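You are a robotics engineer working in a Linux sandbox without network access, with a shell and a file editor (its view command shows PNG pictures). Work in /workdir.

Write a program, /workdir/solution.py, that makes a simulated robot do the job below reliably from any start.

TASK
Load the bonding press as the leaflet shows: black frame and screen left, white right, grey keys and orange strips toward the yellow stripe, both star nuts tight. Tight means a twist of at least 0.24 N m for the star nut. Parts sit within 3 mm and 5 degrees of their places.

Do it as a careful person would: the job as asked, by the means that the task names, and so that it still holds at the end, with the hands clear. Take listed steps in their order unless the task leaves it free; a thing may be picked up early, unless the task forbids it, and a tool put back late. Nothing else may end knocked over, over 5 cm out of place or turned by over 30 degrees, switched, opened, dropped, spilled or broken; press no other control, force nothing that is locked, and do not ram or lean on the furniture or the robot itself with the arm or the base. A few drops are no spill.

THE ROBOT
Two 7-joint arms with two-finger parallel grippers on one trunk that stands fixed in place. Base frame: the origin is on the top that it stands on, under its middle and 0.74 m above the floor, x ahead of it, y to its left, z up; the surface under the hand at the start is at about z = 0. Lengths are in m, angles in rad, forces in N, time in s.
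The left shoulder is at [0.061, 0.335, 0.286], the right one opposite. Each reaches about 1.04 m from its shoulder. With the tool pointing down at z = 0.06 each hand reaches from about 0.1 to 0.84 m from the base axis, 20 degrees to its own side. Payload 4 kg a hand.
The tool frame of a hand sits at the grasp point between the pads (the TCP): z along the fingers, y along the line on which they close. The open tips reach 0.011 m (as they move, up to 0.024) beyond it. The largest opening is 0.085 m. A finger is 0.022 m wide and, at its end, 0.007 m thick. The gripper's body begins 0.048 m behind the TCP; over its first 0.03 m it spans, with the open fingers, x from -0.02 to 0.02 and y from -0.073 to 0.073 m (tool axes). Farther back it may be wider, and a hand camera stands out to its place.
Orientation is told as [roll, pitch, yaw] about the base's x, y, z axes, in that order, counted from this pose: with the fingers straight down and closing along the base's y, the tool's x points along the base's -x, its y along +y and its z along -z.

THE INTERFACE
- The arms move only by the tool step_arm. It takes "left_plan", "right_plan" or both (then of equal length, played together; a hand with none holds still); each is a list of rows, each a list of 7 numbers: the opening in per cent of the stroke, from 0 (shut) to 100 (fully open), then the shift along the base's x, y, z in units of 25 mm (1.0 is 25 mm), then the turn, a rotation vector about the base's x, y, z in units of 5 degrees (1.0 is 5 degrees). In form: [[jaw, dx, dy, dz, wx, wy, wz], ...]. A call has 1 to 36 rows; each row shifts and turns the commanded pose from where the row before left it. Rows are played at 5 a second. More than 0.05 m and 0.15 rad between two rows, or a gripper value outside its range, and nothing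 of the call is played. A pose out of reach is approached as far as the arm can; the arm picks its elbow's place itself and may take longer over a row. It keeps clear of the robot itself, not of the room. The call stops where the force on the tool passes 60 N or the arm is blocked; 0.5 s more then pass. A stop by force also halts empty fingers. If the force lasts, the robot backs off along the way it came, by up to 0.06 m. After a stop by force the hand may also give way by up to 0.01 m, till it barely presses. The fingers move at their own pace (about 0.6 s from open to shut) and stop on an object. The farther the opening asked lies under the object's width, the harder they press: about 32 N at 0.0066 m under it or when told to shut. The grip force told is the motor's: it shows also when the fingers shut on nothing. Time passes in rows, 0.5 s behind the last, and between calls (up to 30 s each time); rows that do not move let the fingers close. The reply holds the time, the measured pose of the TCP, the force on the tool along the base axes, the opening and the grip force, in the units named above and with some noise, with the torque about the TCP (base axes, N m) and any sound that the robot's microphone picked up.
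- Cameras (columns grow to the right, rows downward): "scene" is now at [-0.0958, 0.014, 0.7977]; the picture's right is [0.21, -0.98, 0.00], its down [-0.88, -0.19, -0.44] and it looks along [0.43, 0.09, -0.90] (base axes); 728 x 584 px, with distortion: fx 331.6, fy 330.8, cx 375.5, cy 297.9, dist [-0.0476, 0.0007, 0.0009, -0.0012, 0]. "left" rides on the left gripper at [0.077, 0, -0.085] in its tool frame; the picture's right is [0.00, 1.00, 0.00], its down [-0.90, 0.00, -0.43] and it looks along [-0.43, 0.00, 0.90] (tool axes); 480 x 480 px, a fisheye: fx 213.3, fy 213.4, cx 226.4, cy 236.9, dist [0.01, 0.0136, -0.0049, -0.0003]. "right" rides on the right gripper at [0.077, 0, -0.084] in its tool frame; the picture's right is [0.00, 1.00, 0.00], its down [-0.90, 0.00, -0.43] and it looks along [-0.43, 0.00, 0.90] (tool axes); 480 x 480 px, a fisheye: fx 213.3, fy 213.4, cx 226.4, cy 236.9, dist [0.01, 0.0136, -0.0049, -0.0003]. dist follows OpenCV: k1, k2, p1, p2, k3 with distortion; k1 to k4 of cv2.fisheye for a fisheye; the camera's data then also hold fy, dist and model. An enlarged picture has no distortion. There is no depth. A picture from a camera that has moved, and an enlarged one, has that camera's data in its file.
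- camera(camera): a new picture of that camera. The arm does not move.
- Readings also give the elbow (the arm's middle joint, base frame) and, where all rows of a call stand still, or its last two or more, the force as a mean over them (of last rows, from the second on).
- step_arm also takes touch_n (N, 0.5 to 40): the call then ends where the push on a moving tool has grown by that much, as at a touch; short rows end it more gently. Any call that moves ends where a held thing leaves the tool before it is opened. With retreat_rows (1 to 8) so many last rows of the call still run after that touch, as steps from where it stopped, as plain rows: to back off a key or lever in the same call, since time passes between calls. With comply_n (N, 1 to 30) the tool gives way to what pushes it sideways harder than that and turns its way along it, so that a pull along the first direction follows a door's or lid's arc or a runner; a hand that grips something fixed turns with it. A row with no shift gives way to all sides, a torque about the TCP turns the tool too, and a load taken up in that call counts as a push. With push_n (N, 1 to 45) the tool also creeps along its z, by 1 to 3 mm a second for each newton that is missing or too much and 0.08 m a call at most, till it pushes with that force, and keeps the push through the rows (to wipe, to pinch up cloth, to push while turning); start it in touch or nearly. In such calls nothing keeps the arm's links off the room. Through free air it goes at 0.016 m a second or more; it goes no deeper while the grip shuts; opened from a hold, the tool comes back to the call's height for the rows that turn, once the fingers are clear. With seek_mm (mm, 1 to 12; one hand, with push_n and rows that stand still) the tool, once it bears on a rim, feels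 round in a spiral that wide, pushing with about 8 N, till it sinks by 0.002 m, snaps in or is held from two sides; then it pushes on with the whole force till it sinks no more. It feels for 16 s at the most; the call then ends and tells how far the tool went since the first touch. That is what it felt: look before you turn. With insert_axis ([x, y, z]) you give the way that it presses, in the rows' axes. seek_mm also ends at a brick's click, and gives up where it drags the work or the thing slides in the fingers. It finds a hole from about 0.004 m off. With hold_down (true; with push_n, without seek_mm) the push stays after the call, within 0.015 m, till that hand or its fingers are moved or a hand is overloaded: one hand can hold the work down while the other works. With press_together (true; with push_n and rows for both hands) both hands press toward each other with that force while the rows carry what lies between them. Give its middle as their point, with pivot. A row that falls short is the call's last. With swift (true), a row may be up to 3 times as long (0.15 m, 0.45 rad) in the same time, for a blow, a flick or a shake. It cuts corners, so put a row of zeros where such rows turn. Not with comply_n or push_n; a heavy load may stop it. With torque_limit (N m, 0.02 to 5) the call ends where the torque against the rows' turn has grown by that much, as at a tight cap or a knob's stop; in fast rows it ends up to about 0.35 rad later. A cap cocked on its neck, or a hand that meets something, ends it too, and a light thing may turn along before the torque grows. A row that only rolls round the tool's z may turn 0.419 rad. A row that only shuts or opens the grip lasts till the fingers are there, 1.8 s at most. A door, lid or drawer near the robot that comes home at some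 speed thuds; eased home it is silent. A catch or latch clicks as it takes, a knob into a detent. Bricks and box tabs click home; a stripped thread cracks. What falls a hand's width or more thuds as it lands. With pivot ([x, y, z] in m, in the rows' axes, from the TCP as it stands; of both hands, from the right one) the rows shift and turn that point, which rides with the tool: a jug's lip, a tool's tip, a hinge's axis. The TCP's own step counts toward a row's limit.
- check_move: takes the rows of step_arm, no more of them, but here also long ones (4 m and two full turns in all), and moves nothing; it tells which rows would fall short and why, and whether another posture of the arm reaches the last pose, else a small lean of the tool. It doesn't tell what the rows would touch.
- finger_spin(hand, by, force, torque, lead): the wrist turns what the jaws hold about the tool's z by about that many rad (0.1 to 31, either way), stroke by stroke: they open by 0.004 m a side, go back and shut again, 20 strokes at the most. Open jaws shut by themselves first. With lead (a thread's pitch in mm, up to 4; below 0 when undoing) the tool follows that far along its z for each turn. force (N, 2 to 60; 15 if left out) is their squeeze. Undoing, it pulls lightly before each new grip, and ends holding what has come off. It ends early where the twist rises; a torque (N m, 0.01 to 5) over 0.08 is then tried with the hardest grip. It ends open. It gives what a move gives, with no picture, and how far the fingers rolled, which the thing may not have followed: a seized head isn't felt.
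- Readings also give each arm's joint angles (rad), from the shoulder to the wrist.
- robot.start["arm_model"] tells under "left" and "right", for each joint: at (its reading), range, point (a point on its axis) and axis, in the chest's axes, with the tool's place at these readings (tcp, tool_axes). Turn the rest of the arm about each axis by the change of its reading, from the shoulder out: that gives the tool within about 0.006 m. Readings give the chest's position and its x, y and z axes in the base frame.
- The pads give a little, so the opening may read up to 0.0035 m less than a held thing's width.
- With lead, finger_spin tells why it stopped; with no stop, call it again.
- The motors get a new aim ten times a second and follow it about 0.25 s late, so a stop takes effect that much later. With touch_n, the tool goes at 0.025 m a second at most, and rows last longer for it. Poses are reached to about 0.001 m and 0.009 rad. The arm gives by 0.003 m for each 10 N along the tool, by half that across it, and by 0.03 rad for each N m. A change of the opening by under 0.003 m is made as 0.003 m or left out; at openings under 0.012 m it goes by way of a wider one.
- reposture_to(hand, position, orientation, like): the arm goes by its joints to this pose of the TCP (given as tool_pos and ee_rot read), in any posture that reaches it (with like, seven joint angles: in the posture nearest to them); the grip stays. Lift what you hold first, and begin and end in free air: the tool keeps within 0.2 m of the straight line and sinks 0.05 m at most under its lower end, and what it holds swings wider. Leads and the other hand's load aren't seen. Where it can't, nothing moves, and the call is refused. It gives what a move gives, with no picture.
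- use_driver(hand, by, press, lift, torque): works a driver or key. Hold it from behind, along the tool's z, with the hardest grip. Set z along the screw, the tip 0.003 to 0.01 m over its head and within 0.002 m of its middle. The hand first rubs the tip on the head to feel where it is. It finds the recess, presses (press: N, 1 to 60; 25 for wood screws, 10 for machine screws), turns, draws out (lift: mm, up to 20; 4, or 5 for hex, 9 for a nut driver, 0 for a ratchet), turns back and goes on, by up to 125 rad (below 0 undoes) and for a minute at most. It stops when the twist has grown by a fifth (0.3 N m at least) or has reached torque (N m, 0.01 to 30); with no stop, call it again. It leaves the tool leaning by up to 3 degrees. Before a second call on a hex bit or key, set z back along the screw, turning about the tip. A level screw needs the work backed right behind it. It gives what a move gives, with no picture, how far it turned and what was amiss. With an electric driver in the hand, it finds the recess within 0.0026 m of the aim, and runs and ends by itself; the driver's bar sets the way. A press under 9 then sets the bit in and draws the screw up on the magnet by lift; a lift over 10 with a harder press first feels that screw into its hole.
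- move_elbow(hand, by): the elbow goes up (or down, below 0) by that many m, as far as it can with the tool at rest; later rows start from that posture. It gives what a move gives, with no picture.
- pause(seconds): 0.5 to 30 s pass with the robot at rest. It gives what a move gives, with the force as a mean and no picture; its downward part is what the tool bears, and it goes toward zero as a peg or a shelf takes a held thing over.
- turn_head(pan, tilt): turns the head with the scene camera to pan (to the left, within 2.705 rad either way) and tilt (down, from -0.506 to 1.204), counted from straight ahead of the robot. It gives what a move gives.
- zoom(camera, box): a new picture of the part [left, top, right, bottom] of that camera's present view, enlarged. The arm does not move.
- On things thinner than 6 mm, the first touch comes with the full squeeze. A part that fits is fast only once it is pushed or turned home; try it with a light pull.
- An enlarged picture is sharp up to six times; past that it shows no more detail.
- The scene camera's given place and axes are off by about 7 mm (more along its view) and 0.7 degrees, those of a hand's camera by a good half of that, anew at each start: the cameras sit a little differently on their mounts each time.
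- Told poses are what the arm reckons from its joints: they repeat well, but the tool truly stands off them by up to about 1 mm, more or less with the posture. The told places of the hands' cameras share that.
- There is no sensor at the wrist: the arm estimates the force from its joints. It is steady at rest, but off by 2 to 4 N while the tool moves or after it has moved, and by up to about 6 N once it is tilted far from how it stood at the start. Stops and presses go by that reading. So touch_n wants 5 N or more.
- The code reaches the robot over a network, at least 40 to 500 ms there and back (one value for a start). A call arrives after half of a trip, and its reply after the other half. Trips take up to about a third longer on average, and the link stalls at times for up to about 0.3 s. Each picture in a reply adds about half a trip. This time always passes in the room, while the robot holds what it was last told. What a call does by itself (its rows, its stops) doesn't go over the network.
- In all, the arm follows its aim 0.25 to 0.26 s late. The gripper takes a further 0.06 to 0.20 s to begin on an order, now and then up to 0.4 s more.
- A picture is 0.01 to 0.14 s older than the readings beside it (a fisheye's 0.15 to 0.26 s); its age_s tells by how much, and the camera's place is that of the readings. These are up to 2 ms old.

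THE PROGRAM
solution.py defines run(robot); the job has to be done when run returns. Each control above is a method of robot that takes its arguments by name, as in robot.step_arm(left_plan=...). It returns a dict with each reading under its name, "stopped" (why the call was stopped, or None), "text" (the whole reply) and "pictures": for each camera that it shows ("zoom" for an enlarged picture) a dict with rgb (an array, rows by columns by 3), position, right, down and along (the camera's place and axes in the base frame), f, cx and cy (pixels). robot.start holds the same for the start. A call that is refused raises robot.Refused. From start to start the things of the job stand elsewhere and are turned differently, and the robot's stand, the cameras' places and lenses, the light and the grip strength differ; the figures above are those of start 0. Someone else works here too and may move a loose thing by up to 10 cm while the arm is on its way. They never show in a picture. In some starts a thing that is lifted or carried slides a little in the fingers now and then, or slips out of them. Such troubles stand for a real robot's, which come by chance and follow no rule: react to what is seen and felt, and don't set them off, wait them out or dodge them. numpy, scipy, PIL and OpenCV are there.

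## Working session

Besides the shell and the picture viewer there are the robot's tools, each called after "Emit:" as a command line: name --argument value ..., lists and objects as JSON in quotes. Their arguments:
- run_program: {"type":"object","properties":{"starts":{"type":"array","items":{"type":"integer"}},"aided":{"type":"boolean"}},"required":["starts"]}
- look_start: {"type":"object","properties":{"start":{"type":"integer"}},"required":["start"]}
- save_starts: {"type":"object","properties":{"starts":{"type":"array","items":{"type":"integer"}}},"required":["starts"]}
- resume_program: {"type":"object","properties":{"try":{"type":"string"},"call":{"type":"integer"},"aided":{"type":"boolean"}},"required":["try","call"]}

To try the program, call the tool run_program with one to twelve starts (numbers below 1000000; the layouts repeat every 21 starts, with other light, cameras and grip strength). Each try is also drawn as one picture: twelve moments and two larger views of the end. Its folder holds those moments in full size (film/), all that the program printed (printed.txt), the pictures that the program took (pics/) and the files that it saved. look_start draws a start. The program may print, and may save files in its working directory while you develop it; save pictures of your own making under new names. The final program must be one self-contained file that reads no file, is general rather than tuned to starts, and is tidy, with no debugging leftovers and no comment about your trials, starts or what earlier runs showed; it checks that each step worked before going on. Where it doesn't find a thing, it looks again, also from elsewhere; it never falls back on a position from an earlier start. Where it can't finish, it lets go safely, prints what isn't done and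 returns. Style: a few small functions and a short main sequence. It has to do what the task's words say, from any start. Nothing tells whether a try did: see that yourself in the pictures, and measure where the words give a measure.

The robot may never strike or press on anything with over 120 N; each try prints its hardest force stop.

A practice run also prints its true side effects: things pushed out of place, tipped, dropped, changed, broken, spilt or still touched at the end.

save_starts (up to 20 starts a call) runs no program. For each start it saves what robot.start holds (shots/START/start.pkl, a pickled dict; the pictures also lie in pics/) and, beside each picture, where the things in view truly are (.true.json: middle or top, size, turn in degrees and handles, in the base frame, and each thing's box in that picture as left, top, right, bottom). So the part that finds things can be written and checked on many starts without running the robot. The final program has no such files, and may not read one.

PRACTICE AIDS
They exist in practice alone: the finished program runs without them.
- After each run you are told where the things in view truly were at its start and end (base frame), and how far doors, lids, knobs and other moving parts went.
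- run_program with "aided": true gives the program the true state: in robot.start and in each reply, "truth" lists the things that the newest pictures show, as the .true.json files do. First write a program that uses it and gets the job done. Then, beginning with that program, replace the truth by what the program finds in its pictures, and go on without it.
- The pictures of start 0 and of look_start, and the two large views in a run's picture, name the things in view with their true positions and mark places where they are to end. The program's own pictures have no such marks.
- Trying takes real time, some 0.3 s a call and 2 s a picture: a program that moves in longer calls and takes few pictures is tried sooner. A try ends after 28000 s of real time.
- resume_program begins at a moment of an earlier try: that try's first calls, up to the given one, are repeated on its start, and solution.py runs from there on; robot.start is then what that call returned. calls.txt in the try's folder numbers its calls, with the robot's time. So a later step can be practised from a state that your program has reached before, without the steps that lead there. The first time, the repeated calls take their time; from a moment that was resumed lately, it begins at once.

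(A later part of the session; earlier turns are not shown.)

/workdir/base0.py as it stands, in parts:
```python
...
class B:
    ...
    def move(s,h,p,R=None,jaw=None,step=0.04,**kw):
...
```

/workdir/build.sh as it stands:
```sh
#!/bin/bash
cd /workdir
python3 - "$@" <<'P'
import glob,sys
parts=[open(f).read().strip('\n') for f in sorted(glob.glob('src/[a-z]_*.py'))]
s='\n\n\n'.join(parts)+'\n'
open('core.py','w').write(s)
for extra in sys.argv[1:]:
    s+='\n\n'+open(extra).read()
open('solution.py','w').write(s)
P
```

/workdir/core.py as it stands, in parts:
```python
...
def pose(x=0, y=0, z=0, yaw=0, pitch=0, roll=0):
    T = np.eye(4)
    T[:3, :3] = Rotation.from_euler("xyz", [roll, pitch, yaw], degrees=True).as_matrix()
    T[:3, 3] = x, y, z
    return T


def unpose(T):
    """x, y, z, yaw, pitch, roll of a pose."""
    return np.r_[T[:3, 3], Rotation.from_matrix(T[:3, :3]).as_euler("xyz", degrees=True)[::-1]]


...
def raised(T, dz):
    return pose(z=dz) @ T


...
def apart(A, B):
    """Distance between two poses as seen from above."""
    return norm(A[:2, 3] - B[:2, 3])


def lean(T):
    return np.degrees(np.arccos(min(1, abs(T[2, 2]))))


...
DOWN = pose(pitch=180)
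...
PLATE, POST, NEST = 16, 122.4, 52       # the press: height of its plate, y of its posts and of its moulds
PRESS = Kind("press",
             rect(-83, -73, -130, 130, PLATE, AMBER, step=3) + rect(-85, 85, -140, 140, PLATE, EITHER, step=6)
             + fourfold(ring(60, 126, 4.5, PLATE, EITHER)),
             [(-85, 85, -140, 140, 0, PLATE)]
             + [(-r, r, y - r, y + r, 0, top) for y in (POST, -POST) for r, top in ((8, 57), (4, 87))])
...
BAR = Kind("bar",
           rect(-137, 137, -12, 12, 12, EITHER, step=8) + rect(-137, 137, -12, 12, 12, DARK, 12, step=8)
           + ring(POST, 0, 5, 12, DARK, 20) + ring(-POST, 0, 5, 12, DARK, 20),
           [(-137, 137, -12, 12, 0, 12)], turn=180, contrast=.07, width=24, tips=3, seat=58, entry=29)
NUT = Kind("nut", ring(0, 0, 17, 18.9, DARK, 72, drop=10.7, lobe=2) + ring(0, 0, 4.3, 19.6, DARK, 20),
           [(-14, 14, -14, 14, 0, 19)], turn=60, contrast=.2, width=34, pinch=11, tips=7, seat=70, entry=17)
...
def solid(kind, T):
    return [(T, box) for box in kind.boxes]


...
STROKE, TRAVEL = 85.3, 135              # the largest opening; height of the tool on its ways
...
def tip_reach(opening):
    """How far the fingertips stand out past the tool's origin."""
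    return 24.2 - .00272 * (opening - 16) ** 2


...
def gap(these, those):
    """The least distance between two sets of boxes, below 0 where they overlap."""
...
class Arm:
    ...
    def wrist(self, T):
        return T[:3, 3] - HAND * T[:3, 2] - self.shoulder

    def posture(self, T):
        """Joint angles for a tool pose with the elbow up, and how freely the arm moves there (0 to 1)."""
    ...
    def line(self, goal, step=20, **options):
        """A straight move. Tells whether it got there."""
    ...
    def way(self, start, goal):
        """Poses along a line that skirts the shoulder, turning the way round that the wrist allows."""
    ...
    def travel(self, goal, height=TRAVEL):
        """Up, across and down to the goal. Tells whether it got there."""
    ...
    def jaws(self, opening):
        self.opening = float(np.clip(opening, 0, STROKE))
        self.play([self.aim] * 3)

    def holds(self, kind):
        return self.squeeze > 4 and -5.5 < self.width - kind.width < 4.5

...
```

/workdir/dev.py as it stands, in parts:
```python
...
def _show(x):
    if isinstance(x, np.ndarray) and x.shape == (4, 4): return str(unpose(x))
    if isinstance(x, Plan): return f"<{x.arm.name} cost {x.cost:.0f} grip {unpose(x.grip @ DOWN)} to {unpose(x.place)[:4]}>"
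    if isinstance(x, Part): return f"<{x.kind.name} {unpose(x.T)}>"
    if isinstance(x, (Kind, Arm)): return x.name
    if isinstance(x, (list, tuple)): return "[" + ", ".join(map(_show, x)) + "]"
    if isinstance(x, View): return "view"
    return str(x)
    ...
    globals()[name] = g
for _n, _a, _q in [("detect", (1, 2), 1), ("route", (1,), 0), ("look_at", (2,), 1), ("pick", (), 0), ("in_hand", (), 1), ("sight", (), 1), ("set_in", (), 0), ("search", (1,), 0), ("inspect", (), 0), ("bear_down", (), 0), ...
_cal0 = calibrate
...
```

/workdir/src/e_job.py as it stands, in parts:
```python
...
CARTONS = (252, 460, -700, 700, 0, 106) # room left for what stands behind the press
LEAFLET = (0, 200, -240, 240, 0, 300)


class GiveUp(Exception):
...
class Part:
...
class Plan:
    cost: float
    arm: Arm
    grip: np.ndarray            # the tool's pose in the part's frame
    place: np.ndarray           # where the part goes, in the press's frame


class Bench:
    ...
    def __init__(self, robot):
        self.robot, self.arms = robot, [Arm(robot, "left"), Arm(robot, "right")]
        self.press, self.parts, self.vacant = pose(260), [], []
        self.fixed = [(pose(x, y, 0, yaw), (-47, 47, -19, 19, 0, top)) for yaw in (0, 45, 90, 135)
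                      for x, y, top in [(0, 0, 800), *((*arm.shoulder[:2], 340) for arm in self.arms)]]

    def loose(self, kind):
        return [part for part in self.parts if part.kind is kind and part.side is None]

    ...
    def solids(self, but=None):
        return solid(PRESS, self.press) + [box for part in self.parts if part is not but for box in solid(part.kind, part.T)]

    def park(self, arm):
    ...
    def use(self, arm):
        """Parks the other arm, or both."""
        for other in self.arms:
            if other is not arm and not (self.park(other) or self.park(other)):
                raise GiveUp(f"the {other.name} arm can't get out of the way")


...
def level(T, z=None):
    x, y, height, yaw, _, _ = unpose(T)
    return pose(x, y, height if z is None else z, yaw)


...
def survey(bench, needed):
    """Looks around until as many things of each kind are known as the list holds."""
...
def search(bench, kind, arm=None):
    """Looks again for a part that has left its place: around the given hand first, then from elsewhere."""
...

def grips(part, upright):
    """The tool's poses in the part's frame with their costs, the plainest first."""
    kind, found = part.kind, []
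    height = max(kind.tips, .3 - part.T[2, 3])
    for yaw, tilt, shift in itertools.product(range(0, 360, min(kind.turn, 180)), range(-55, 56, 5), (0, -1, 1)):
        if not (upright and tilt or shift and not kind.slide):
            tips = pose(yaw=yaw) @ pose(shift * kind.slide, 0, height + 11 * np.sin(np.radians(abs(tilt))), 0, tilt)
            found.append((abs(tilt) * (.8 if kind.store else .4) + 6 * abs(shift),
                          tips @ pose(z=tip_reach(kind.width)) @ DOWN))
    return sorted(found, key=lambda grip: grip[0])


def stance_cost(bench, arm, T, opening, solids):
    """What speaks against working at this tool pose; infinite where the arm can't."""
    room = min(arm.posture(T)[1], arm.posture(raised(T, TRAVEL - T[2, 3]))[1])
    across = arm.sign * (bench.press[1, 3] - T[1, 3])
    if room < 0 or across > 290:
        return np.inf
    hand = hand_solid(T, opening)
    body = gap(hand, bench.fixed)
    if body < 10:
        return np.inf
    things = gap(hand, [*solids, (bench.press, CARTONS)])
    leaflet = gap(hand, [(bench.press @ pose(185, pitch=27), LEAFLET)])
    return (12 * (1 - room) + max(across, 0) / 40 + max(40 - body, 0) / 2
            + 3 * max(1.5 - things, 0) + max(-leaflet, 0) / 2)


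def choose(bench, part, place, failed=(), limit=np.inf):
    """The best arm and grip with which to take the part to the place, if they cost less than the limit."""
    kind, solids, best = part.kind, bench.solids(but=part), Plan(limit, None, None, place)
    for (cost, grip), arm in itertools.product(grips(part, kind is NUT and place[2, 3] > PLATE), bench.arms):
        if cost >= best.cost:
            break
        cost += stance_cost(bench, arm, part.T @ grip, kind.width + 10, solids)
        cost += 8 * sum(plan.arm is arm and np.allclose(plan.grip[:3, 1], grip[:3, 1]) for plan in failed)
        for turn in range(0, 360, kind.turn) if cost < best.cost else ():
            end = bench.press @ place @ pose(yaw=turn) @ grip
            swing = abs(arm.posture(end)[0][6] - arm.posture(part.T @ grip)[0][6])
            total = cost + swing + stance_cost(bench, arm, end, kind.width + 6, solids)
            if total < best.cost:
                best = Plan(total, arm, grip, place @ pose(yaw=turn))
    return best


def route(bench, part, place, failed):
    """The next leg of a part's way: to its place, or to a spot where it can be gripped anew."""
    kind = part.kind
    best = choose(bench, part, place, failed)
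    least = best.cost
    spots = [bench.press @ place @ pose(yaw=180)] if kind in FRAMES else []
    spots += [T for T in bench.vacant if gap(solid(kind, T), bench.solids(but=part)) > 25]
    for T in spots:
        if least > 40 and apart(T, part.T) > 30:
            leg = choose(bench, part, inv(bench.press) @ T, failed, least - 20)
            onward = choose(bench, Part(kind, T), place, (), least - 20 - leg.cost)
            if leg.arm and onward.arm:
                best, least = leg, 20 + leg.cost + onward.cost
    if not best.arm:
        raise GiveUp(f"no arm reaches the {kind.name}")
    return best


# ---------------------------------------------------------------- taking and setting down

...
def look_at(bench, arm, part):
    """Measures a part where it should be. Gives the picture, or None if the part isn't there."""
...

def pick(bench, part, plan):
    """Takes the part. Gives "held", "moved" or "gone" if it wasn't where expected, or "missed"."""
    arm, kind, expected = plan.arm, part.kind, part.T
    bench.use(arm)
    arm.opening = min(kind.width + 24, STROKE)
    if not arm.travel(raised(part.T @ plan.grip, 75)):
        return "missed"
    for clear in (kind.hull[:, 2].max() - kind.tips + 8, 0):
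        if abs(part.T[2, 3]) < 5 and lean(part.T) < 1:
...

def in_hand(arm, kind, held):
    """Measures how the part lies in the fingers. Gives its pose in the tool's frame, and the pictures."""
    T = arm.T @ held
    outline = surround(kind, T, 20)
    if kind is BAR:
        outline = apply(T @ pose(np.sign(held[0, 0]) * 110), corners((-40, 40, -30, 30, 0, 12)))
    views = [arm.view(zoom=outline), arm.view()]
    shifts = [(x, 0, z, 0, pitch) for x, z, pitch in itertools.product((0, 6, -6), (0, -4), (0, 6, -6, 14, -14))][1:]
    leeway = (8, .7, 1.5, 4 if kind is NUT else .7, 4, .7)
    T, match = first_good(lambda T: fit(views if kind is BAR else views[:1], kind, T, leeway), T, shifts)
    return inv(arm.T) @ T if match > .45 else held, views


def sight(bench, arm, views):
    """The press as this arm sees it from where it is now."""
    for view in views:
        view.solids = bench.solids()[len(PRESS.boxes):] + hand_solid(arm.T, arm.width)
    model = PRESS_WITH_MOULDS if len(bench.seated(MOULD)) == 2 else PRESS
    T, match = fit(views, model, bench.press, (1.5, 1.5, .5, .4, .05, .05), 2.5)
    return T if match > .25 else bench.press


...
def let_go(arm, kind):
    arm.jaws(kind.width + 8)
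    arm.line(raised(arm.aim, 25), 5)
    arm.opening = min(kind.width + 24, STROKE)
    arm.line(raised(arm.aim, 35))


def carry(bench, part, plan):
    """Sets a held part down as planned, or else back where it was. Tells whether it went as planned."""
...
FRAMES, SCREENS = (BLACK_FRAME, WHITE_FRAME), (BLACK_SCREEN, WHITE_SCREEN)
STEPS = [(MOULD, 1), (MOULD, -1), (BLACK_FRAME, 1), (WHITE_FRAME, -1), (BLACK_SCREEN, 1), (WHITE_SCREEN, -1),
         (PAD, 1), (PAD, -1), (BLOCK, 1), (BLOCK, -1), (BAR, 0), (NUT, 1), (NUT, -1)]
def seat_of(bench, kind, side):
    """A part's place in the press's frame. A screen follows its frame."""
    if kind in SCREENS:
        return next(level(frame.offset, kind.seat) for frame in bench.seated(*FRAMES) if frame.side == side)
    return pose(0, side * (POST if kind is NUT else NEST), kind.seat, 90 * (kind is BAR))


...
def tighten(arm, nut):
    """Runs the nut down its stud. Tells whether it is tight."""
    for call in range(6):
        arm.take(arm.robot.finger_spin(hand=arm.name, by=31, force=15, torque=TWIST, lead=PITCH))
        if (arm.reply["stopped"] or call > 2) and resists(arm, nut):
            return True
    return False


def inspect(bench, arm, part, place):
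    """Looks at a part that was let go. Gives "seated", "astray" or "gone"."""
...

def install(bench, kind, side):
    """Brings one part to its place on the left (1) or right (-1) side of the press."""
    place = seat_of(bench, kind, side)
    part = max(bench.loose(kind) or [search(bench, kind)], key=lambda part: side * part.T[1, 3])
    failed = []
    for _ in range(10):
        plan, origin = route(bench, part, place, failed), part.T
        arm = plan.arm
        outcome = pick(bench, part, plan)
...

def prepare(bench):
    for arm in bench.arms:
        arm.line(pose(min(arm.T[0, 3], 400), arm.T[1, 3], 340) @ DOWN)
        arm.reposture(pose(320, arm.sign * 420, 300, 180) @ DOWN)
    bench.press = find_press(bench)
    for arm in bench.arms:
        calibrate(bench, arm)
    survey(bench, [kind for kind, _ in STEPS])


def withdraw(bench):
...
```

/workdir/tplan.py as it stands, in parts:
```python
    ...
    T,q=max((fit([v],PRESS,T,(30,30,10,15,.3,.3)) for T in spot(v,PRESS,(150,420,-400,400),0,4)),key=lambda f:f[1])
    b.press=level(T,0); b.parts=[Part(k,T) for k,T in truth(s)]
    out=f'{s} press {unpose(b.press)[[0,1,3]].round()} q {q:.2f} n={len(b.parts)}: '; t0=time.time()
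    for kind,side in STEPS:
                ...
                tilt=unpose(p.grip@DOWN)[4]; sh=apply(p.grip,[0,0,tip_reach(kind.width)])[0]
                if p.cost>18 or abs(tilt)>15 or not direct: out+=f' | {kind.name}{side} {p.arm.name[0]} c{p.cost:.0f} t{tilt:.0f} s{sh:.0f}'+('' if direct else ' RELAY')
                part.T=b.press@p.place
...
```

```bash
cd /workdir && python3 - <<'E'
p='src/e_job.py'; s=open(p).read()
def rep(a,b):
    global s
    assert s.count(a)==1,(s.count(a),a)
    s=s.replace(a,b)
rep('''    place: np.ndarray           # where the part goes, in the press's frame
''','''    place: np.ndarray           # where the part goes, in the press's frame
    drag: bool = False          # whether it is slid there under the fingertips
''')
rep("self.press, self.parts, self.vacant = pose(260), [], []","self.press, self.parts, self.vacant, self.rests = pose(260), [], [], []")
rep('''        return solid(PRESS, self.press) + [box for part in self.parts if part is not but for box in solid(part.kind, part.T)]
''','''        return [box for part in self.parts if part is not but for box in solid(part.kind, part.T)]

    def obstacles(self, but):
        return [*self.solids(but), *solid(PRESS, self.press), *self.rests, (self.press, CARTONS)]
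''')
rep("view.solids = bench.solids()[len(PRESS.boxes):] + hand_solid","view.solids = bench.solids() + hand_solid")
rep('''    body = gap(hand, bench.fixed)
    if body < 10:
        return np.inf
    things = gap(hand, [*solids, (bench.press, CARTONS)])
''','''    forearm = norm(arm.shoulder[:2] + np.outer(np.linspace(0, 1, 20), arm.wrist(T)[:2]), axis=1).min()
    body = min(gap(hand, bench.fixed), forearm - 90)
    if body < 10:
        return np.inf
    things = gap(hand, solids)
''')
rep("+ 3 * max(1.5 - things, 0) + max","+ 3 * max(1.5 - things, 0) + 20 * (things < 0) + max")
rep("kind, solids, best = part.kind, bench.solids(but=part), Plan","kind, solids, best = part.kind, bench.obstacles(but=part), Plan")
a=s.index('def route('); b=s.index('# ---------------------------------------------------------------- taking')
s=s[:a]+'''def choose_drag(bench, part, T, limit):
    """The best arm and touch with which to slide the part to T, if they cost less than the limit."""
    solids, best = bench.obstacles(but=part), Plan(limit, None, None, T)
    top = max(z1 for x0, x1, y0, y1, _, z1 in part.kind.boxes if x0 < 0 < x1 and y0 < 0 < y1)
    for tilt, yaw, arm in itertools.product((0, 20, -20), range(0, 360, 30), bench.arms):
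        touch = pose(0, 0, top + 11 * np.sin(np.radians(abs(tilt))), yaw, tilt) @ pose(z=tip_reach(0)) @ DOWN
        cost = abs(tilt) * .4
        for end in (part.T, T):
            cost += stance_cost(bench, arm, end @ touch, 0, solids) / 2 if cost < best.cost else 0
        if cost < best.cost:
            best = Plan(cost, arm, touch, inv(bench.press) @ T, drag=True)
    return best


def route(bench, part, place, failed):
    """The next leg of a part's way: to its place, or to a spot where it can be gripped better."""
    kind, solids = part.kind, bench.obstacles(but=part)
    best = choose(bench, part, place, failed)
    least = best.cost
    spots = [bench.press @ place @ pose(yaw=180)] if kind in FRAMES else []
    spots += [T for T in bench.vacant if gap(solid(kind, T), solids) > 20]
    spots = [(T, False) for T in spots if apart(T, part.T) > 30]
    if kind is not NUT and part.T[2, 3] < 5:
        shifted = [pose(yaw=yaw) @ pose(25, yaw=-yaw) @ part.T for yaw in range(0, 360, 45)]
        spots += [(T, True) for T in shifted if gap(solid(kind, T), solids) > 8]
    for T, drag in spots:
        onward = choose(bench, Part(kind, T), place, (), least - DETOUR)
        if onward.arm:
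            limit = least - DETOUR - onward.cost
            leg = choose_drag(bench, part, T, limit) if drag else choose(bench, part, inv(bench.press) @ T, failed, limit)
            if leg.arm:
                best, least = leg, DETOUR + leg.cost + onward.cost
    if not best.arm:
        raise GiveUp(f"no arm reaches the {kind.name}")
    return best


'''+s[b:]
rep('''def grips(part''','''DETOUR = 20                             # what it costs to set a part down on the way


def grips(part''')
rep("cost += 8 * sum(plan.arm is arm and np.allclose(plan.grip[:3, 1], grip[:3, 1]) for plan in failed)",
    "cost += sum(4 + 8 * np.allclose(plan.grip[:3, 1], grip[:3, 1]) for plan in failed if plan.arm is arm)")
a=s.index('def pick('); b=s.index('def in_hand(')
s=s[:a]+'''def approach(bench, part, plan):
    """Brings the fingertips just over the part. Gives "there", "missed", or "moved" or "gone"
    if the part wasn't where expected."""
    arm, kind, expected = plan.arm, part.kind, part.T
    bench.use(arm)
    arm.opening = min(kind.width + 24, STROKE)
    if not arm.travel(raised(part.T @ plan.grip, 75)):
        return "missed"
    for clear in (kind.hull[:, 2].max() - kind.tips + 8, 0):
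        if abs(part.T[2, 3]) < 5 and lean(part.T) < 1:
            part.T = level(part.T, 0)
        if not look_at(bench, arm, part):
            return "gone"
        if apart(part.T, expected) > 12:
            return "moved"
        if clear:
            arm.opening = kind.width + 10
            if not arm.line(raised(part.T @ plan.grip, clear), 4, touch_n=12):
                return "missed"
    return "there"


def lower(arm, goal):
    """Lowers the empty hand. Tells whether it got to the goal."""
    arm.line(raised(goal, arm.aim[2, 3] - goal[2, 3] - 2))
    for push in (9, 14):
        if arm.T[2, 3] - goal[2, 3] > .7:
            arm.line(goal, 1.5, touch_n=push)
    return arm.T[2, 3] - goal[2, 3] < 2.5


def grasp(arm, kind, goal):
    """Tells whether the part was got between the fingers."""
    if not lower(arm, goal):
        return False
    arm.jaws(kind.width - kind.pinch)
    if arm.holds(kind):
        return True
    arm.jaws(kind.width + 10)
    return False


def drag(bench, part, plan):
    """Slides a part over the bench under the shut fingers. Tells whether the hand went all the way."""
    arm, goal = plan.arm, bench.press @ plan.place
    arm.jaws(0)
    done = lower(arm, part.T @ plan.grip) and arm.line(raised(arm.T, -4), 1)
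    if done:
        arm.line(raised(goal @ plan.grip, arm.aim[2, 3] - (goal @ plan.grip)[2, 3]), 2)
        part.T = level(arm.T @ inv(plan.grip), 0)
    arm.line(raised(arm.aim, 30), 5)
    return done


'''+s[b:]
a=s.index('def install('); b=s.index('def prepare(')
s=s[:a]+'''def move(bench, part, plan, place):
    """One leg of a part's way. Gives "seated" once it is in its place, or what came of it instead."""
    arm, kind = plan.arm, part.kind
    outcome = approach(bench, part, plan)
    if outcome != "there":
        return outcome
    if plan.drag:
        return "moved" if drag(bench, part, plan) else "missed"
    if not grasp(arm, kind, part.T @ plan.grip):
        return "missed"
    threaded = carry(bench, part, plan) and kind is NUT and apart(plan.place, place) < 1
    tight = threaded and tighten(arm, part)
    let_go(arm, kind)
    outcome = inspect(bench, arm, part, place)
    if threaded and not (tight and outcome == "seated"):
        raise GiveUp("a nut doesn't get tight on the bar")
    return outcome


def install(bench, kind, side):
    """Brings one part to its place on the left (1) or right (-1) side of the press."""
    place = seat_of(bench, kind, side)
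    part = max(bench.loose(kind) or [search(bench, kind)], key=lambda part: side * part.T[1, 3])
    failed = []
    for _ in range(12):
        plan, origin = route(bench, part, place, failed), part.T
        outcome = move(bench, part, plan, place)
        if outcome == "seated":
            part.side, part.T = side, bench.press @ place
            if abs(origin[2, 3]) < 5 and kind is not NUT:
                bench.vacant += [level(origin, 0) @ pose(x) for x in ((0, -80, 80) if kind is BAR else (0,))]
            return
        if outcome == "gone":
            bench.parts.remove(part)
            part = search(bench, kind, plan.arm)
        elif outcome == "missed":
            failed.append(plan)
    raise GiveUp(f"the {kind.name} can't be brought to its place")


'''+s[b:]
rep('''    """Runs the nut down its stud. Tells whether it is tight."""
''','''    """Runs the nut down its stud. Tells whether it is tight."""
    nut.T = level(nut.T, NUT.seat)
''')
rep('''    survey(bench, [kind for kind, _ in STEPS])
''','''    survey(bench, [kind for kind, _ in STEPS])
    bench.rests = [(level(part.T, 0), REST) for part in bench.parts if part.kind.store]
''')
rep('''LEAFLET = (0, 200, -240, 240, 0, 300)
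''','''LEAFLET = (0, 200, -240, 240, 0, 300)
REST = (-66, 66, -46, 46, 0, 8)         # the piece of a ribbed rest that lies under a part
''')
open(p,'w').write(s)
p='dev.py'; s=open(p).read()
rep('("pick", (), 0)','("approach", (), 0), ("grasp", (), 0), ("drag", (), 0)')
rep('''to {unpose(x.place)[:4]}>"''','''to {unpose(x.place)[:4]}{' DRAG' * x.drag}>"''')
open(p,'w').write(s)
p='tplan.py'; s=open(p).read()
rep("b.press=level(T,0);","b.press=pose(208 if s==13 else 258,round(T[1,3]/50)*50);")
rep("    out=f'{s}","    b.rests=[(level(part.T, 0), REST) for part in b.parts if part.kind.store]\n    out=f'{s}")
rep("else ' RELAY')","else ' DRAG' if p.drag else ' RELAY')")
open(p,'w').write(s)
E
./build.sh dev.py; python3 tplan.py $(seq 0 19)
```

```text
0 press [258. 150.   0.] q 0.97 n=13:  | mould1 l c8 t-15 s0 | mould-1 r c9 t-20 s-0 | black frame1 l c17 t-20 s-0 | white frame-1 l c19 t-10 s0 | pad-1 r c18 t-20 s-0 | nut1 l c0 t-0 s0 RELAY 2s
1 press [258. 150.   0.] q 0.95 n=13:  | mould-1 r c11 t-25 s-0 | black frame1 l c24 t-30 s-0 | white frame-1 l c35 t-10 s-18 | bar0 r c40 t-0 s0 | nut1 l c6 t-0 s-0 RELAY | nut-1 r c10 t15 s-0 RELAY 3s
2 press [ 258. -150.    0.] q 0.97 n=13:  | mould1 l c11 t-25 s-0 | white frame-1 l c28 t-15 s0 | pad1 l c22 t-0 s18 | pad-1 r c20 t-20 s-0 | nut-1 r c1 t-0 s-0 RELAY 2s
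3 press [258. 150.   0.] q 0.95 n=13:  | mould-1 r c9 t-20 s0 | black frame1 l c17 t-20 s-0 | white frame-1 l c25 t-10 s0 | nut1 l c1 t-0 s0 RELAY 3s
4 press [258. -50.   0.] q 0.95 n=13:  | white frame-1 l c16 t-15 s0 | pad-1 r c16 t-20 s-0 | nut1 l c4 t-10 s0 RELAY 2s
5 press [258.  50.   0.] q 0.96 n=13:  | mould1 l c8 t-20 s0 | mould-1 r c12 t-25 s-0 | white frame-1 l c44 t-15 s-18 | pad-1 r c22 t-25 s-0 | block1 r c59 t-15 s0 | bar0 l c32 t-0 s-0 3s
6 press [258. 150.   0.] q 0.98 n=13:  | mould-1 r c11 t-25 s-0 | black frame1 l c20 t-25 s-0 | white frame-1 l c24 t-10 s0 | pad-1 r c25 t-30 s-0 | bar0 r c38 t-0 s0 | nut1 l c6 t-0 s0 RELAY 3s
7 press [ 258. -150.    0.] q 0.96 n=13:  | mould1 l c11 t-25 s0 | white frame-1 l c28 t-15 s0 | pad1 r c23 t-25 s-0 | pad-1 r c16 t-20 s-0 | nut-1 r c0 t-0 s-0 RELAY 2s
8 press [ 258. -150.    0.] q 0.95 n=13:  | mould1 l c9 t-20 s-0 | white frame-1 l c36 t-20 s0 | pad1 r c22 t-25 s-0 | pad-1 r c16 t-20 s-0 | nut-1 r c1 t-0 s-0 RELAY 2s
9 press [258. -50.   0.] q 0.96 n=13:  | mould1 l c12 t-30 s0 | white frame-1 l c31 t-20 s0 | pad-1 r c22 t-25 s-0 1s
10 press [258.  50.   0.] q 0.96 n=13:  | white frame-1 l c21 t-10 s0 | pad-1 r c20 t-25 s-0 | nut1 l c5 t10 s0 RELAY | nut-1 r c7 t-15 s0 RELAY 3s
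11 press [258. -50.   0.] q 0.95 n=13:  | mould1 l c7 t-15 s-0 | mould-1 r c7 t-15 s-0 | white frame-1 l c20 t-15 s0 | pad-1 r c17 t-20 s-0 | nut1 l c15 t-35 s-0 RELAY | nut-1 r c8 t15 s-0 RELAY 4s
12 press [258. 150.   0.] q 0.96 n=13:  | mould-1 r c13 t-30 s-0 | black frame1 l c17 t-20 s-0 | white frame-1 l c21 t-10 s0 | pad-1 r c13 t-15 s-0 | nut1 l c8 t15 s-0 RELAY 2s
13 press [208. 100.   0.] q 0.98 n=13:  | mould1 l c6 t-15 s-0 | mould-1 r c7 t-15 s-0 | white frame-1 l c22 t-25 s0 RELAY | black screen1 l c19 t5 s0 | pad1 r c14 t-15 s-0 | nut1 l c1 t-0 s-0 RELAY 3s
14 press [258.  50.   0.] q 0.96 n=13:  | mould-1 r c11 t-25 s0 | white frame-1 l c34 t-15 s0 1s
15 press [258.  50.   0.] q 0.96 n=13:  | mould1 l c7 t-15 s-0 | mould-1 r c7 t-15 s-0 | white frame-1 l c34 t-15 s0 | pad-1 r c25 t-30 s-0 1s
16 press [258. 150.   0.] q 0.96 n=13:  | mould-1 r c30 t-45 s18 | black frame1 l c13 t-15 s-0 | pad-1 r c13 t-15 s-0 | nut1 l c1 t-0 s-0 RELAY 2s
17 press [258. 150.   0.] q 0.97 n=13:  | black frame1 l c13 t-15 s-0 | pad-1 r c15 t-15 s-0 | bar0 r c38 t-0 s0 | nut1 l c6 t-0 s0 RELAY 3s
18 press [ 258. -150.    0.] q 0.96 n=13:  | mould1 l c10 t-25 s-0 | white frame-1 l c36 t-20 s0 | pad-1 r c17 t-20 s-0 | nut-1 r c5 t10 s0 RELAY 2s
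19 press [258. -50.   0.] q 0.96 n=13:  | white frame-1 l c18 t-15 s0 | pad-1 r c14 t-15 s-0 | block-1 r c1 t-0 s0 DRAG | block-1 r c0 t-0 s0 DRAG | nut-1 l c14 t-20 s0 RELAY 4s
```

```bash
cd /workdir && python3 - <<'E'
p='src/e_job.py'; s=open(p).read()
def rep(a,b):
    global s
    assert s.count(a)==1,(s.count(a),a)
    s=s.replace(a,b)
a=s.index('def choose('); b=s.index('def choose_drag(')
s=s[:a]+'''def choose(bench, part, start, end, failed=(), limit=np.inf):
    """The best arm and grip with which to take the part from start to end, if they cost less than the limit."""
    kind, solids, best = part.kind, bench.obstacles(but=part), Plan(limit)
    for (cost, grip), arm in itertools.product(grips(kind, start, kind is NUT and end[2, 3] > PLATE), bench.arms):
        if cost >= best.cost:
            break
        cost += stance_cost(bench, arm, start @ grip, kind.width + 10, solids)
        cost += sum(4 + 8 * np.allclose(plan.grip[:3, 1], grip[:3, 1]) for plan in failed if plan.arm is arm)
        for T in [end @ pose(yaw=turn) for turn in range(0, 360, kind.turn) if cost < best.cost]:
            swing = abs(arm.posture(T @ grip)[0][6] - arm.posture(start @ grip)[0][6])
            total = cost + swing + stance_cost(bench, arm, T @ grip, kind.width + 6, solids)
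            if total < best.cost:
                best = Plan(total, arm, grip, inv(bench.press) @ T)
    return best


'''+s[b:]
rep('''def grips(part, upright):
    """The tool's poses in the part's frame with their costs, the plainest first."""
    kind, found = part.kind, []
    height = max(kind.tips, .3 - part.T[2, 3])
''','''def grips(kind, T, upright):
    """The tool's poses in the frame of a part that lies at T, with their costs, the plainest first."""
    height, found = max(kind.tips, .3 - T[2, 3]), []
''')
rep("Plan(limit, None, None, T)","Plan(limit)")
rep('''    arm: Arm
    grip: np.ndarray            # the''','''    arm: Arm = None
    grip: np.ndarray = None     # the''')
rep("    place: np.ndarray           # where","    place: np.ndarray = None    # where")
rep('''    kind, solids = part.kind, bench.obstacles(but=part)
    best = choose(bench, part, place, failed)
    least = best.cost
    spots = [bench.press @ place @ pose(yaw=180)] if''','''    kind, solids, seat = part.kind, bench.obstacles(but=part), bench.press @ place
    best = choose(bench, part, part.T, seat, failed)
    least = best.cost
    spots = [seat @ pose(yaw=180)] if''')
rep("choose(bench, Part(kind, T), place, (), least - DETOUR)","choose(bench, part, T, seat, (), least - DETOUR)")
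rep("choose(bench, part, inv(bench.press) @ T, failed, limit)","choose(bench, part, part.T, T, failed, limit)")
open(p,'w').write(s)
E
./build.sh dev.py; python3 tplan.py 1 5 6 13 16 17 19; awk '/^5$/,/^6$/' view/truth.txt | grep -E "block|nut|bar"
```

```text
1 press [258. 150.   0.] q 0.95 n=13:  | mould-1 r c11 t-25 s-0 | black frame1 l c24 t-30 s-0 | white frame-1 l c35 t-10 s-18 | bar0 l c0 t-0 s0 DRAG | nut1 l c6 t-0 s-0 RELAY | nut-1 r c10 t15 s-0 RELAY 3s
5 press [258.  50.   0.] q 0.96 n=13:  | mould1 l c8 t-20 s0 | mould-1 r c12 t-25 s-0 | white frame-1 l c44 t-15 s-18 | pad-1 r c22 t-25 s-0 | block1 r c4 t-0 s-0 DRAG | bar0 l c0 t-0 s0 DRAG 3s
6 press [258. 150.   0.] q 0.98 n=13:  | mould-1 r c11 t-25 s-0 | black frame1 l c20 t-25 s-0 | white frame-1 l c24 t-10 s0 | pad-1 r c25 t-30 s-0 | bar0 r c0 t-0 s0 DRAG | nut1 l c6 t-0 s0 RELAY 2s
13 press [208. 100.   0.] q 0.98 n=13:  | mould1 l c6 t-15 s-0 | mould-1 r c7 t-15 s-0 | white frame-1 l c22 t-25 s0 RELAY | black screen1 l c19 t5 s0 | pad1 r c14 t-15 s-0 | nut1 l c1 t-0 s-0 RELAY 3s
16 press [258. 150.   0.] q 0.96 n=13:  | mould-1 r c30 t-45 s18 | black frame1 l c13 t-15 s-0 | pad-1 r c13 t-15 s-0 | nut1 l c1 t-0 s-0 RELAY 2s
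17 press [258. 150.   0.] q 0.97 n=13:  | black frame1 l c13 t-15 s-0 | pad-1 r c15 t-15 s-0 | bar0 r c0 t-0 s0 DRAG | nut1 l c6 t-0 s0 RELAY 2s
19 press [258. -50.   0.] q 0.96 n=13:  | white frame-1 l c18 t-15 s0 | pad-1 r c14 t-15 s-0 | block-1 r c1 t-0 s0 DRAG | block-1 r c17 t-40 s0 | nut-1 l c14 t-20 s0 RELAY 3s
    bridge bar [0.372, 0.057, 0.006] [0.274, 0.024, 0.012] -88.0 0
    pressure block [0.428, -0.245, 0.01] [0.057, 0.122, 0.02] -101.0 0
    pressure block [0.446, -0.073, 0.01] [0.057, 0.122, 0.02] -9.0 0
    star nut [0.37, -0.367, 0.01] [0.035, 0.035, 0.019] -73.0 0
    star nut [0.455, 0.508, 0.01] [0.035, 0.035, 0.019] 151.0 0
```

Emit:
run_program --starts '[1,13,16,19]' --aided true

```text
start 1: the program ran to its end; ended at 2145 s after 1598 calls; force stops 0; side effects: none; picture: runs/016_start1/film.png
truly, at the start (base frame, m): alignment mould middle [0.201, 0.632, 0.014], turned -123.0 degrees; black phone frame middle [0.19, 0.382, 0.017], turned -85.0 degrees; black front screen middle [0.327, 0.489, 0.016], turned 95.0 degrees; silicone pad middle [0.176, -0.038, 0.017], turned -86.0 degrees; pressure block middle [0.355, -0.056, 0.01], turned -102.0 degrees; alignment mould middle [0.222, -0.328, 0.014], turned -114.0 degrees; white phone frame middle [0.182, 0.475, 0.017], turned 95.0 degrees; white front screen middle [0.336, 0.395, 0.016], turned -85.0 degrees; silicone pad middle [0.183, -0.131, 0.017], turned -86.0 degrees; pressure block middle [0.373, -0.182, 0.01], turned -100.0 degrees; bridge bar middle [0.363, 0.168, 0.006], turned -92.0 degrees; star nut middle [0.453, 0.5, 0.01], turned -30.0 degrees; star nut middle [0.48, -0.158, 0.01], turned -73.0 degrees; sealed ampelvo carton middle [0.611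, 0.46, 0.051], turned -92.0 degrees; sealed ampelvo carton middle [0.619, 0.59, 0.051], turned -88.0 degrees; sealed ampelvo carton middle [0.615, 0.715, 0.051], turned -90.0 degrees
truly, at the end (base frame, m): alignment mould middle [0.258, 0.202, 0.03], turned 90.0 degrees; black phone frame middle [0.258, 0.203, 0.027], turned -90.0 degrees; black front screen middle [0.259, 0.203, 0.031], turned -90.0 degrees; silicone pad middle [0.258, 0.203, 0.035], turned -90.0 degrees; pressure block middle [0.259, 0.202, 0.048], turned -90.0 degrees; alignment mould middle [0.258, 0.098, 0.03], turned -90.0 degrees; white phone frame middle [0.258, 0.099, 0.027], turned -90.0 degrees; white front screen middle [0.259, 0.099, 0.031], turned -90.0 degrees; silicone pad middle [0.258, 0.099, 0.036], turned -90.0 degrees; pressure block middle [0.258, 0.098, 0.048], turned -90.0 degrees; bridge bar middle [0.387, 0.143, 0.006], turned -93.0 degrees; star nut middle [0.453, 0.5, 0.01], turned -30.0 degrees; star nut middle [0.48, -0.158, 0.01], turned -73.0 degrees; ribbed screen rest middle [0.256, 0.435, 0.007], turned -85.0 degrees; sealed cragfil carton middle [0.617, -0.285, 0.052], turned -93.0 degrees; sealed ampelvo carton middle [0.619, 0.59, 0.051], turned -88.0 degrees
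.   0. ] to [129.55  -8.95  -7.7   86.36] DRAG>
 [1460] look_at <bar [364.01 167.05  -4.05  87.23   2.19  -7.22]> -> view q=0.54/54 #535 truth [363 168   6] -92.0 t0
 [1463] look_at <bar [363.65 168.13   1.76  87.26  -0.42  -6.05]> -> view q=0.59/54 #536 truth [363 168   6] -92.0 t0
 [1463] approach -> there
      jaws 0: width 0.0 squeeze 21.0 z 47.6 F [-0.1, 0.4, -0.5] tq before 0.25
 [1469] drag -> True
 [1469] route <bar [387.63 142.91   0.    86.92   0.     0.  ]> -> <right cost 0 grip [  0.     0.    27.03 180.    -0.     0.  ] to [ 0.  0. 58. 90.]>
 [1475] look_at <bar [387.63 142.91   0.    86.92   0.     0.  ]> -> None q=0.46/54 #537 truth [387 143   6] -93.0 t0
 [1475] approach -> gone
 [1598] detect None bar -> [[395.53 134.34  -8.13  85.92  -0.02   0.  ]] q=0.96/24 #589
 [1598] search bar -> <bar [395.53 134.34  -8.13  85.92  -0.02   0.  ]>
Stopped: the bar can't be brought to its place. Not done: bar (across), nut (left), nut (right)
END [2142.5, 1598] real 963 s cpu 145

start 13: the program ran to its end; ended at 1397 s after 698 calls; force stops 0; side effects: none; picture: runs/016_start13/film.png
truly, at the start (base frame, m): alignment mould middle [0.202, 0.555, 0.014], turned 23.0 degrees; black phone frame middle [0.206, 0.3, 0.017], turned -93.0 degrees; black front screen middle [0.357, 0.386, 0.016], turned 87.0 degrees; silicone pad middle [0.12, -0.098, 0.017], turned -75.0 degrees; pressure block middle [0.372, -0.113, 0.01], turned -96.0 degrees; alignment mould middle [0.27, -0.375, 0.014], turned -111.0 degrees; white phone frame middle [0.211, 0.393, 0.017], turned 87.0 degrees; white front screen middle [0.352, 0.292, 0.016], turned -93.0 degrees; silicone pad middle [0.145, -0.189, 0.017], turned -75.0 degrees; pressure block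 middle [0.337, -0.194, 0.01], turned -89.0 degrees; bridge bar middle [0.338, 0.077, 0.006], turned -90.0 degrees; star nut middle [0.386, 0.491, 0.01], turned -11.0 degrees; star nut middle [0.386, -0.271, 0.01], turned 167.0 degrees; sealed ampelvo carton middle [0.561, 0.41, 0.051], turned -91.0 degrees; sealed ampelvo carton middle [0.569, 0.54, 0.051], turned -88.0 degrees; press leaflet middle [0.558, 0.114, 0.133], turned -88.0 degrees
truly, at the end (base frame, m): alignment mould middle [0.208, 0.152, 0.03], turned -90.0 degrees; black phone frame middle [0.208, 0.152, 0.027], turned -90.0 degrees; black front screen middle [0.208, 0.153, 0.032], turned -90.0 degrees; silicone pad middle [0.209, 0.152, 0.036], turned -90.0 degrees; pressure block middle [0.207, 0.152, 0.048], turned -90.0 degrees; alignment mould middle [0.208, 0.048, 0.03], turned -90.0 degrees; white phone frame middle [0.208, 0.048, 0.027], turned -90.0 degrees; white front screen middle [0.21, 0.048, 0.031], turned -90.0 degrees; silicone pad middle [0.209, 0.049, 0.036], turned -90.0 degrees; pressure block middle [0.209, 0.049, 0.048], turned -90.0 degrees; bridge bar middle [0.207, 0.1, 0.064], turned -90.0 degrees; star nut middle [0.208, 0.222, 0.08], turned -58.0 degrees; star nut middle [0.208, -0.022, 0.08], turned -177.0 degrees; sealed cragfil carton middle [0.567, -0.335, 0.052], turned -92.0 degrees; sealed ampelvo carton middle [0.569, 0.54, 0.051], turned -88.0 degrees; sealed ampelvo carton middle [0.565, 0.665, 0.051], turned -90.0 degrees
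3] [1.613, 0.452, 0.661, 2.166, -0.466, 0.66, -3.067] [0.13, 0.07, -0.07] None
   SPIN [1372.8, 681] 9.652 6 [0.2085, -0.0216, 0.1025] [1.049, 0.407, -0.086, 2.143, 0.058, 0.59, -0.911] [-0.19, 0.32, -0.09] the twist at the wrist rose to the torque asked for
      jaws 0: width 35.3 squeeze 23.2 z 103.1 F [0.0, 0.0, 5.1] tq before -0.17
      jaws 48: width 48.3 squeeze 0.0 z 102.8 F [-0.6, 1.3, 1.7] tq before 0.12
 [689] resists -> True q=0.86/10 #186 truth [208 -22  80] -177.0 t0 [34.8, 34.6, 34.6, 34.6, 33.1, 33.2, 33.2, 33.1, 33.1]
      jaws 42: width 42.4 squeeze 0.1 z 102.8 F [-0.5, 1.4, 1.7] tq before -0.16
 [694] look_at <nut [208.35 -22.7   69.87  93.13  -0.01   0.  ]> -> view q=0.84/2 #187 truth [208 -22  80] -177.0 t0
 [696] sight -> [208.75 100.64   0.29  -0.02   0.01   0.01] q=0.75/1 #187
 [696] inspect -> seated truth [208 -22  80] -177.0 t0 lies [ -0.38  -0.93  -0.41 -26.86  -0.     0.  ]
The press is loaded and both nuts are tight.
END [1396.7, 698] real 579 s cpu 42

start 16: the program ran to its end; ended at 1370 s after 634 calls; force stops 0; side effects: none; picture: runs/016_start16/film.png
truly, at the start (base frame, m): alignment mould middle [0.277, 0.599, 0.014], turned 51.0 degrees; black phone frame middle [0.264, 0.358, 0.017], turned -94.0 degrees; black front screen middle [0.416, 0.442, 0.016], turned 86.0 degrees; silicone pad middle [0.182, -0.075, 0.017], turned -74.0 degrees; pressure block middle [0.366, -0.06, 0.01], turned -91.0 degrees; alignment mould middle [0.185, -0.353, 0.014], turned 176.0 degrees; white phone frame middle [0.27, 0.452, 0.017], turned 86.0 degrees; white front screen middle [0.41, 0.349, 0.016], turned -94.0 degrees; silicone pad middle [0.208, -0.166, 0.017], turned -74.0 degrees; pressure block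 middle [0.372, -0.147, 0.01], turned 104.0 degrees; bridge bar middle [0.396, 0.124, 0.006], turned -74.0 degrees; star nut middle [0.437, 0.587, 0.01], turned -52.0 degrees; star nut middle [0.408, -0.293, 0.01], turned 1.0 degrees; sealed ampelvo carton middle [0.611, 0.46, 0.051], turned -91.0 degrees; ribbed screen rest middle [0.337, 0.4, 0.007], turned -94.0 degrees; sealed ampelvo carton middle [0.619, 0.59, 0.051], turned -88.0 degrees
truly, at the end (base frame, m): alignment mould middle [0.258, 0.202, 0.03], turned -90.0 degrees; black phone frame middle [0.259, 0.203, 0.027], turned -90.0 degrees; black front screen middle [0.258, 0.202, 0.031], turned -90.0 degrees; silicone pad middle [0.258, 0.203, 0.035], turned -90.0 degrees; pressure block middle [0.259, 0.202, 0.048], turned -90.0 degrees; alignment mould middle [0.258, 0.098, 0.03], turned -90.0 degrees; white phone frame middle [0.258, 0.098, 0.027], turned -90.0 degrees; white front screen middle [0.259, 0.098, 0.031], turned -90.0 degrees; silicone pad middle [0.259, 0.099, 0.036], turned -90.0 degrees; pressure block middle [0.258, 0.099, 0.048], turned 90.0 degrees; bridge bar middle [0.257, 0.151, 0.064], turned -90.0 degrees; star nut middle [0.258, 0.272, 0.08], turned -123.0 degrees; star nut middle [0.258, 0.028, 0.08], turned 1.0 degrees; ribbed screen rest middle [0.337, 0.4, 0.007], turned -94.0 degrees; ribbed mat rest middle [0.195, -0.12, 0.007], turned -74.0 degrees; sealed cragfil carton middle [0.617, -0.285, 0.052], turned -92.0 degrees
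82, 0.0281, 0.1039] [1.541, 0.578, 0.695, 1.951, -0.525, 0.792, -2.988] [-0.1, -0.04, 0.0] None
   SPIN [1342.2, 617] 8.308 5 [0.2581, 0.0279, 0.1037] [1.222, 0.508, 0.22, 1.941, -0.166, 0.7, -1.627] [-0.08, 0.43, 0.17] the twist at the wrist rose to the torque asked for
      jaws 0: width 34.9 squeeze 28.7 z 104.1 F [0.4, 0.7, 0.5] tq before 0.26
      jaws 48: width 48.2 squeeze 0.1 z 103.6 F [1.1, 1.0, 0.1] tq before 0.65
 [625] resists -> True q=0.91/10 #162 truth [258  28  80] 1.0 t0 [32.7, 32.7, 32.7, 32.7, 32.8, 30.8, 30.8, 30.8, 30.8]
      jaws 42: width 42.5 squeeze 0.1 z 103.6 F [1.1, 1.1, 0.1] tq before 0.08
 [630] look_at <nut [257.84  27.03  69.74  90.7   -0.01  -0.01]> -> view q=0.91/1 #163 truth [258  28  80] 1.0 t0
 [632] sight -> [257.45 150.05   0.73   0.15   0.01  -0.  ] q=0.73/1 #163
 [632] inspect -> seated truth [258  28  80] 1.0 t0 lies [  0.06  -0.62  -1.01 -29.45  -0.01   0.02]
The press is loaded and both nuts are tight.
END [1370.0, 634] real 546 s cpu 29

start 19: the program ran to its end; ended at 1817 s after 827 calls; force stops 0; side effects: none; picture: runs/016_start19/film.png
truly, at the start (base frame, m): alignment mould middle [0.312, 0.442, 0.014], turned 52.0 degrees; black phone frame middle [0.26, 0.161, 0.017], turned -81.0 degrees; black front screen middle [0.39, 0.276, 0.016], turned 99.0 degrees; silicone pad middle [0.248, -0.292, 0.017], turned -88.0 degrees; pressure block middle [0.365, -0.36, 0.01], turned 177.0 degrees; alignment mould middle [0.198, -0.527, 0.014], turned 74.0 degrees; white phone frame middle [0.245, 0.254, 0.017], turned 99.0 degrees; white front screen middle [0.404, 0.183, 0.016], turned -81.0 degrees; silicone pad middle [0.252, -0.386, 0.017], turned -88.0 degrees; pressure block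 middle [0.473, -0.435, 0.01], turned -14.0 degrees; bridge bar middle [0.38, -0.131, 0.006], turned -101.0 degrees; star nut middle [0.458, 0.371, 0.01], turned 130.0 degrees; star nut middle [0.07, -0.193, 0.01], turned 162.0 degrees; sealed cragfil carton middle [0.621, -0.355, 0.052], turned -89.0 degrees; press leaflet middle [0.607, -0.034, 0.133], turned -95.0 degrees; sealed cragfil carton middle [0.617, -0.485, 0.052], turned -92.0 degrees
truly, at the end (base frame, m): alignment mould middle [0.258, 0.002, 0.03], turned -90.0 degrees; black phone frame middle [0.259, 0.003, 0.027], turned -90.0 degrees; black front screen middle [0.259, 0.001, 0.032], turned -90.0 degrees; silicone pad middle [0.259, 0.003, 0.036], turned -90.0 degrees; pressure block middle [0.259, 0.003, 0.048], turned -90.0 degrees; alignment mould middle [0.258, -0.101, 0.03], turned 90.0 degrees; white phone frame middle [0.258, -0.101, 0.027], turned -90.0 degrees; white front screen middle [0.26, -0.101, 0.031], turned -90.0 degrees; silicone pad middle [0.259, -0.102, 0.036], turned -90.0 degrees; pressure block middle [0.259, -0.101, 0.048], turned 90.0 degrees; bridge bar middle [0.258, -0.049, 0.064], turned -90.0 degrees; star nut middle [0.258, 0.072, 0.08], turned 57.0 degrees; star nut middle [0.258, -0.172, 0.08], turned -5.0 degrees; ribbed mat rest middle [0.25, -0.339, 0.007], turned -88.0 degrees; ribbed screen rest middle [0.322, 0.218, 0.007], turned -81.0 degrees; sealed cragfil carton middle [0.617, -0.485, 0.052], turned -92.0 degrees
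1, -0.627, 0.618, -0.679] [-0.05, 0.2, -0.16] the twist at the wrist rose to the torque asked for
      jaws 0: width 34.9 squeeze 28.5 z 102.1 F [2.5, -3.6, 5.7] tq before -0.2
      jaws 48: width 48.1 squeeze 0.1 z 101.9 F [3.0, -1.3, -0.1] tq before 0.06
      jaws 0: width 35.3 squeeze 28.5 z 102.0 F [1.9, -2.1, 7.1] tq before -0.26
      jaws 48: width 48.1 squeeze 0.1 z 102.0 F [2.4, -3.2, -0.1] tq before 0.28
 [817] resists -> True q=0.82/15 #235 truth [ 258 -172   80] -5.0 t0 [31.3, 31.4, 31.3, 31.4, 26.2, 26.2, 25.6, 25.6]
      jaws 42: width 42.0 squeeze 0.0 z 102.0 F [2.5, -3.2, -0.1] tq before -0.11
 [822] look_at <nut [ 257.08 -171.11   69.36   85.53    0.     -0.01]> -> view q=0.74/2 #236 truth [ 258 -172   80] -5.0 t0
 [824] sight -> [257.47 -49.33   0.65   0.05   0.    -0.02] q=0.53/1 #236
 [824] inspect -> seated truth [ 258 -172   80] -5.0 t0 lies [-0.5   0.6  -1.32 25.48 -0.01  0.01]
The press is loaded and both nuts are tight.
END [1816.5, 827] real 715 s cpu 48
```

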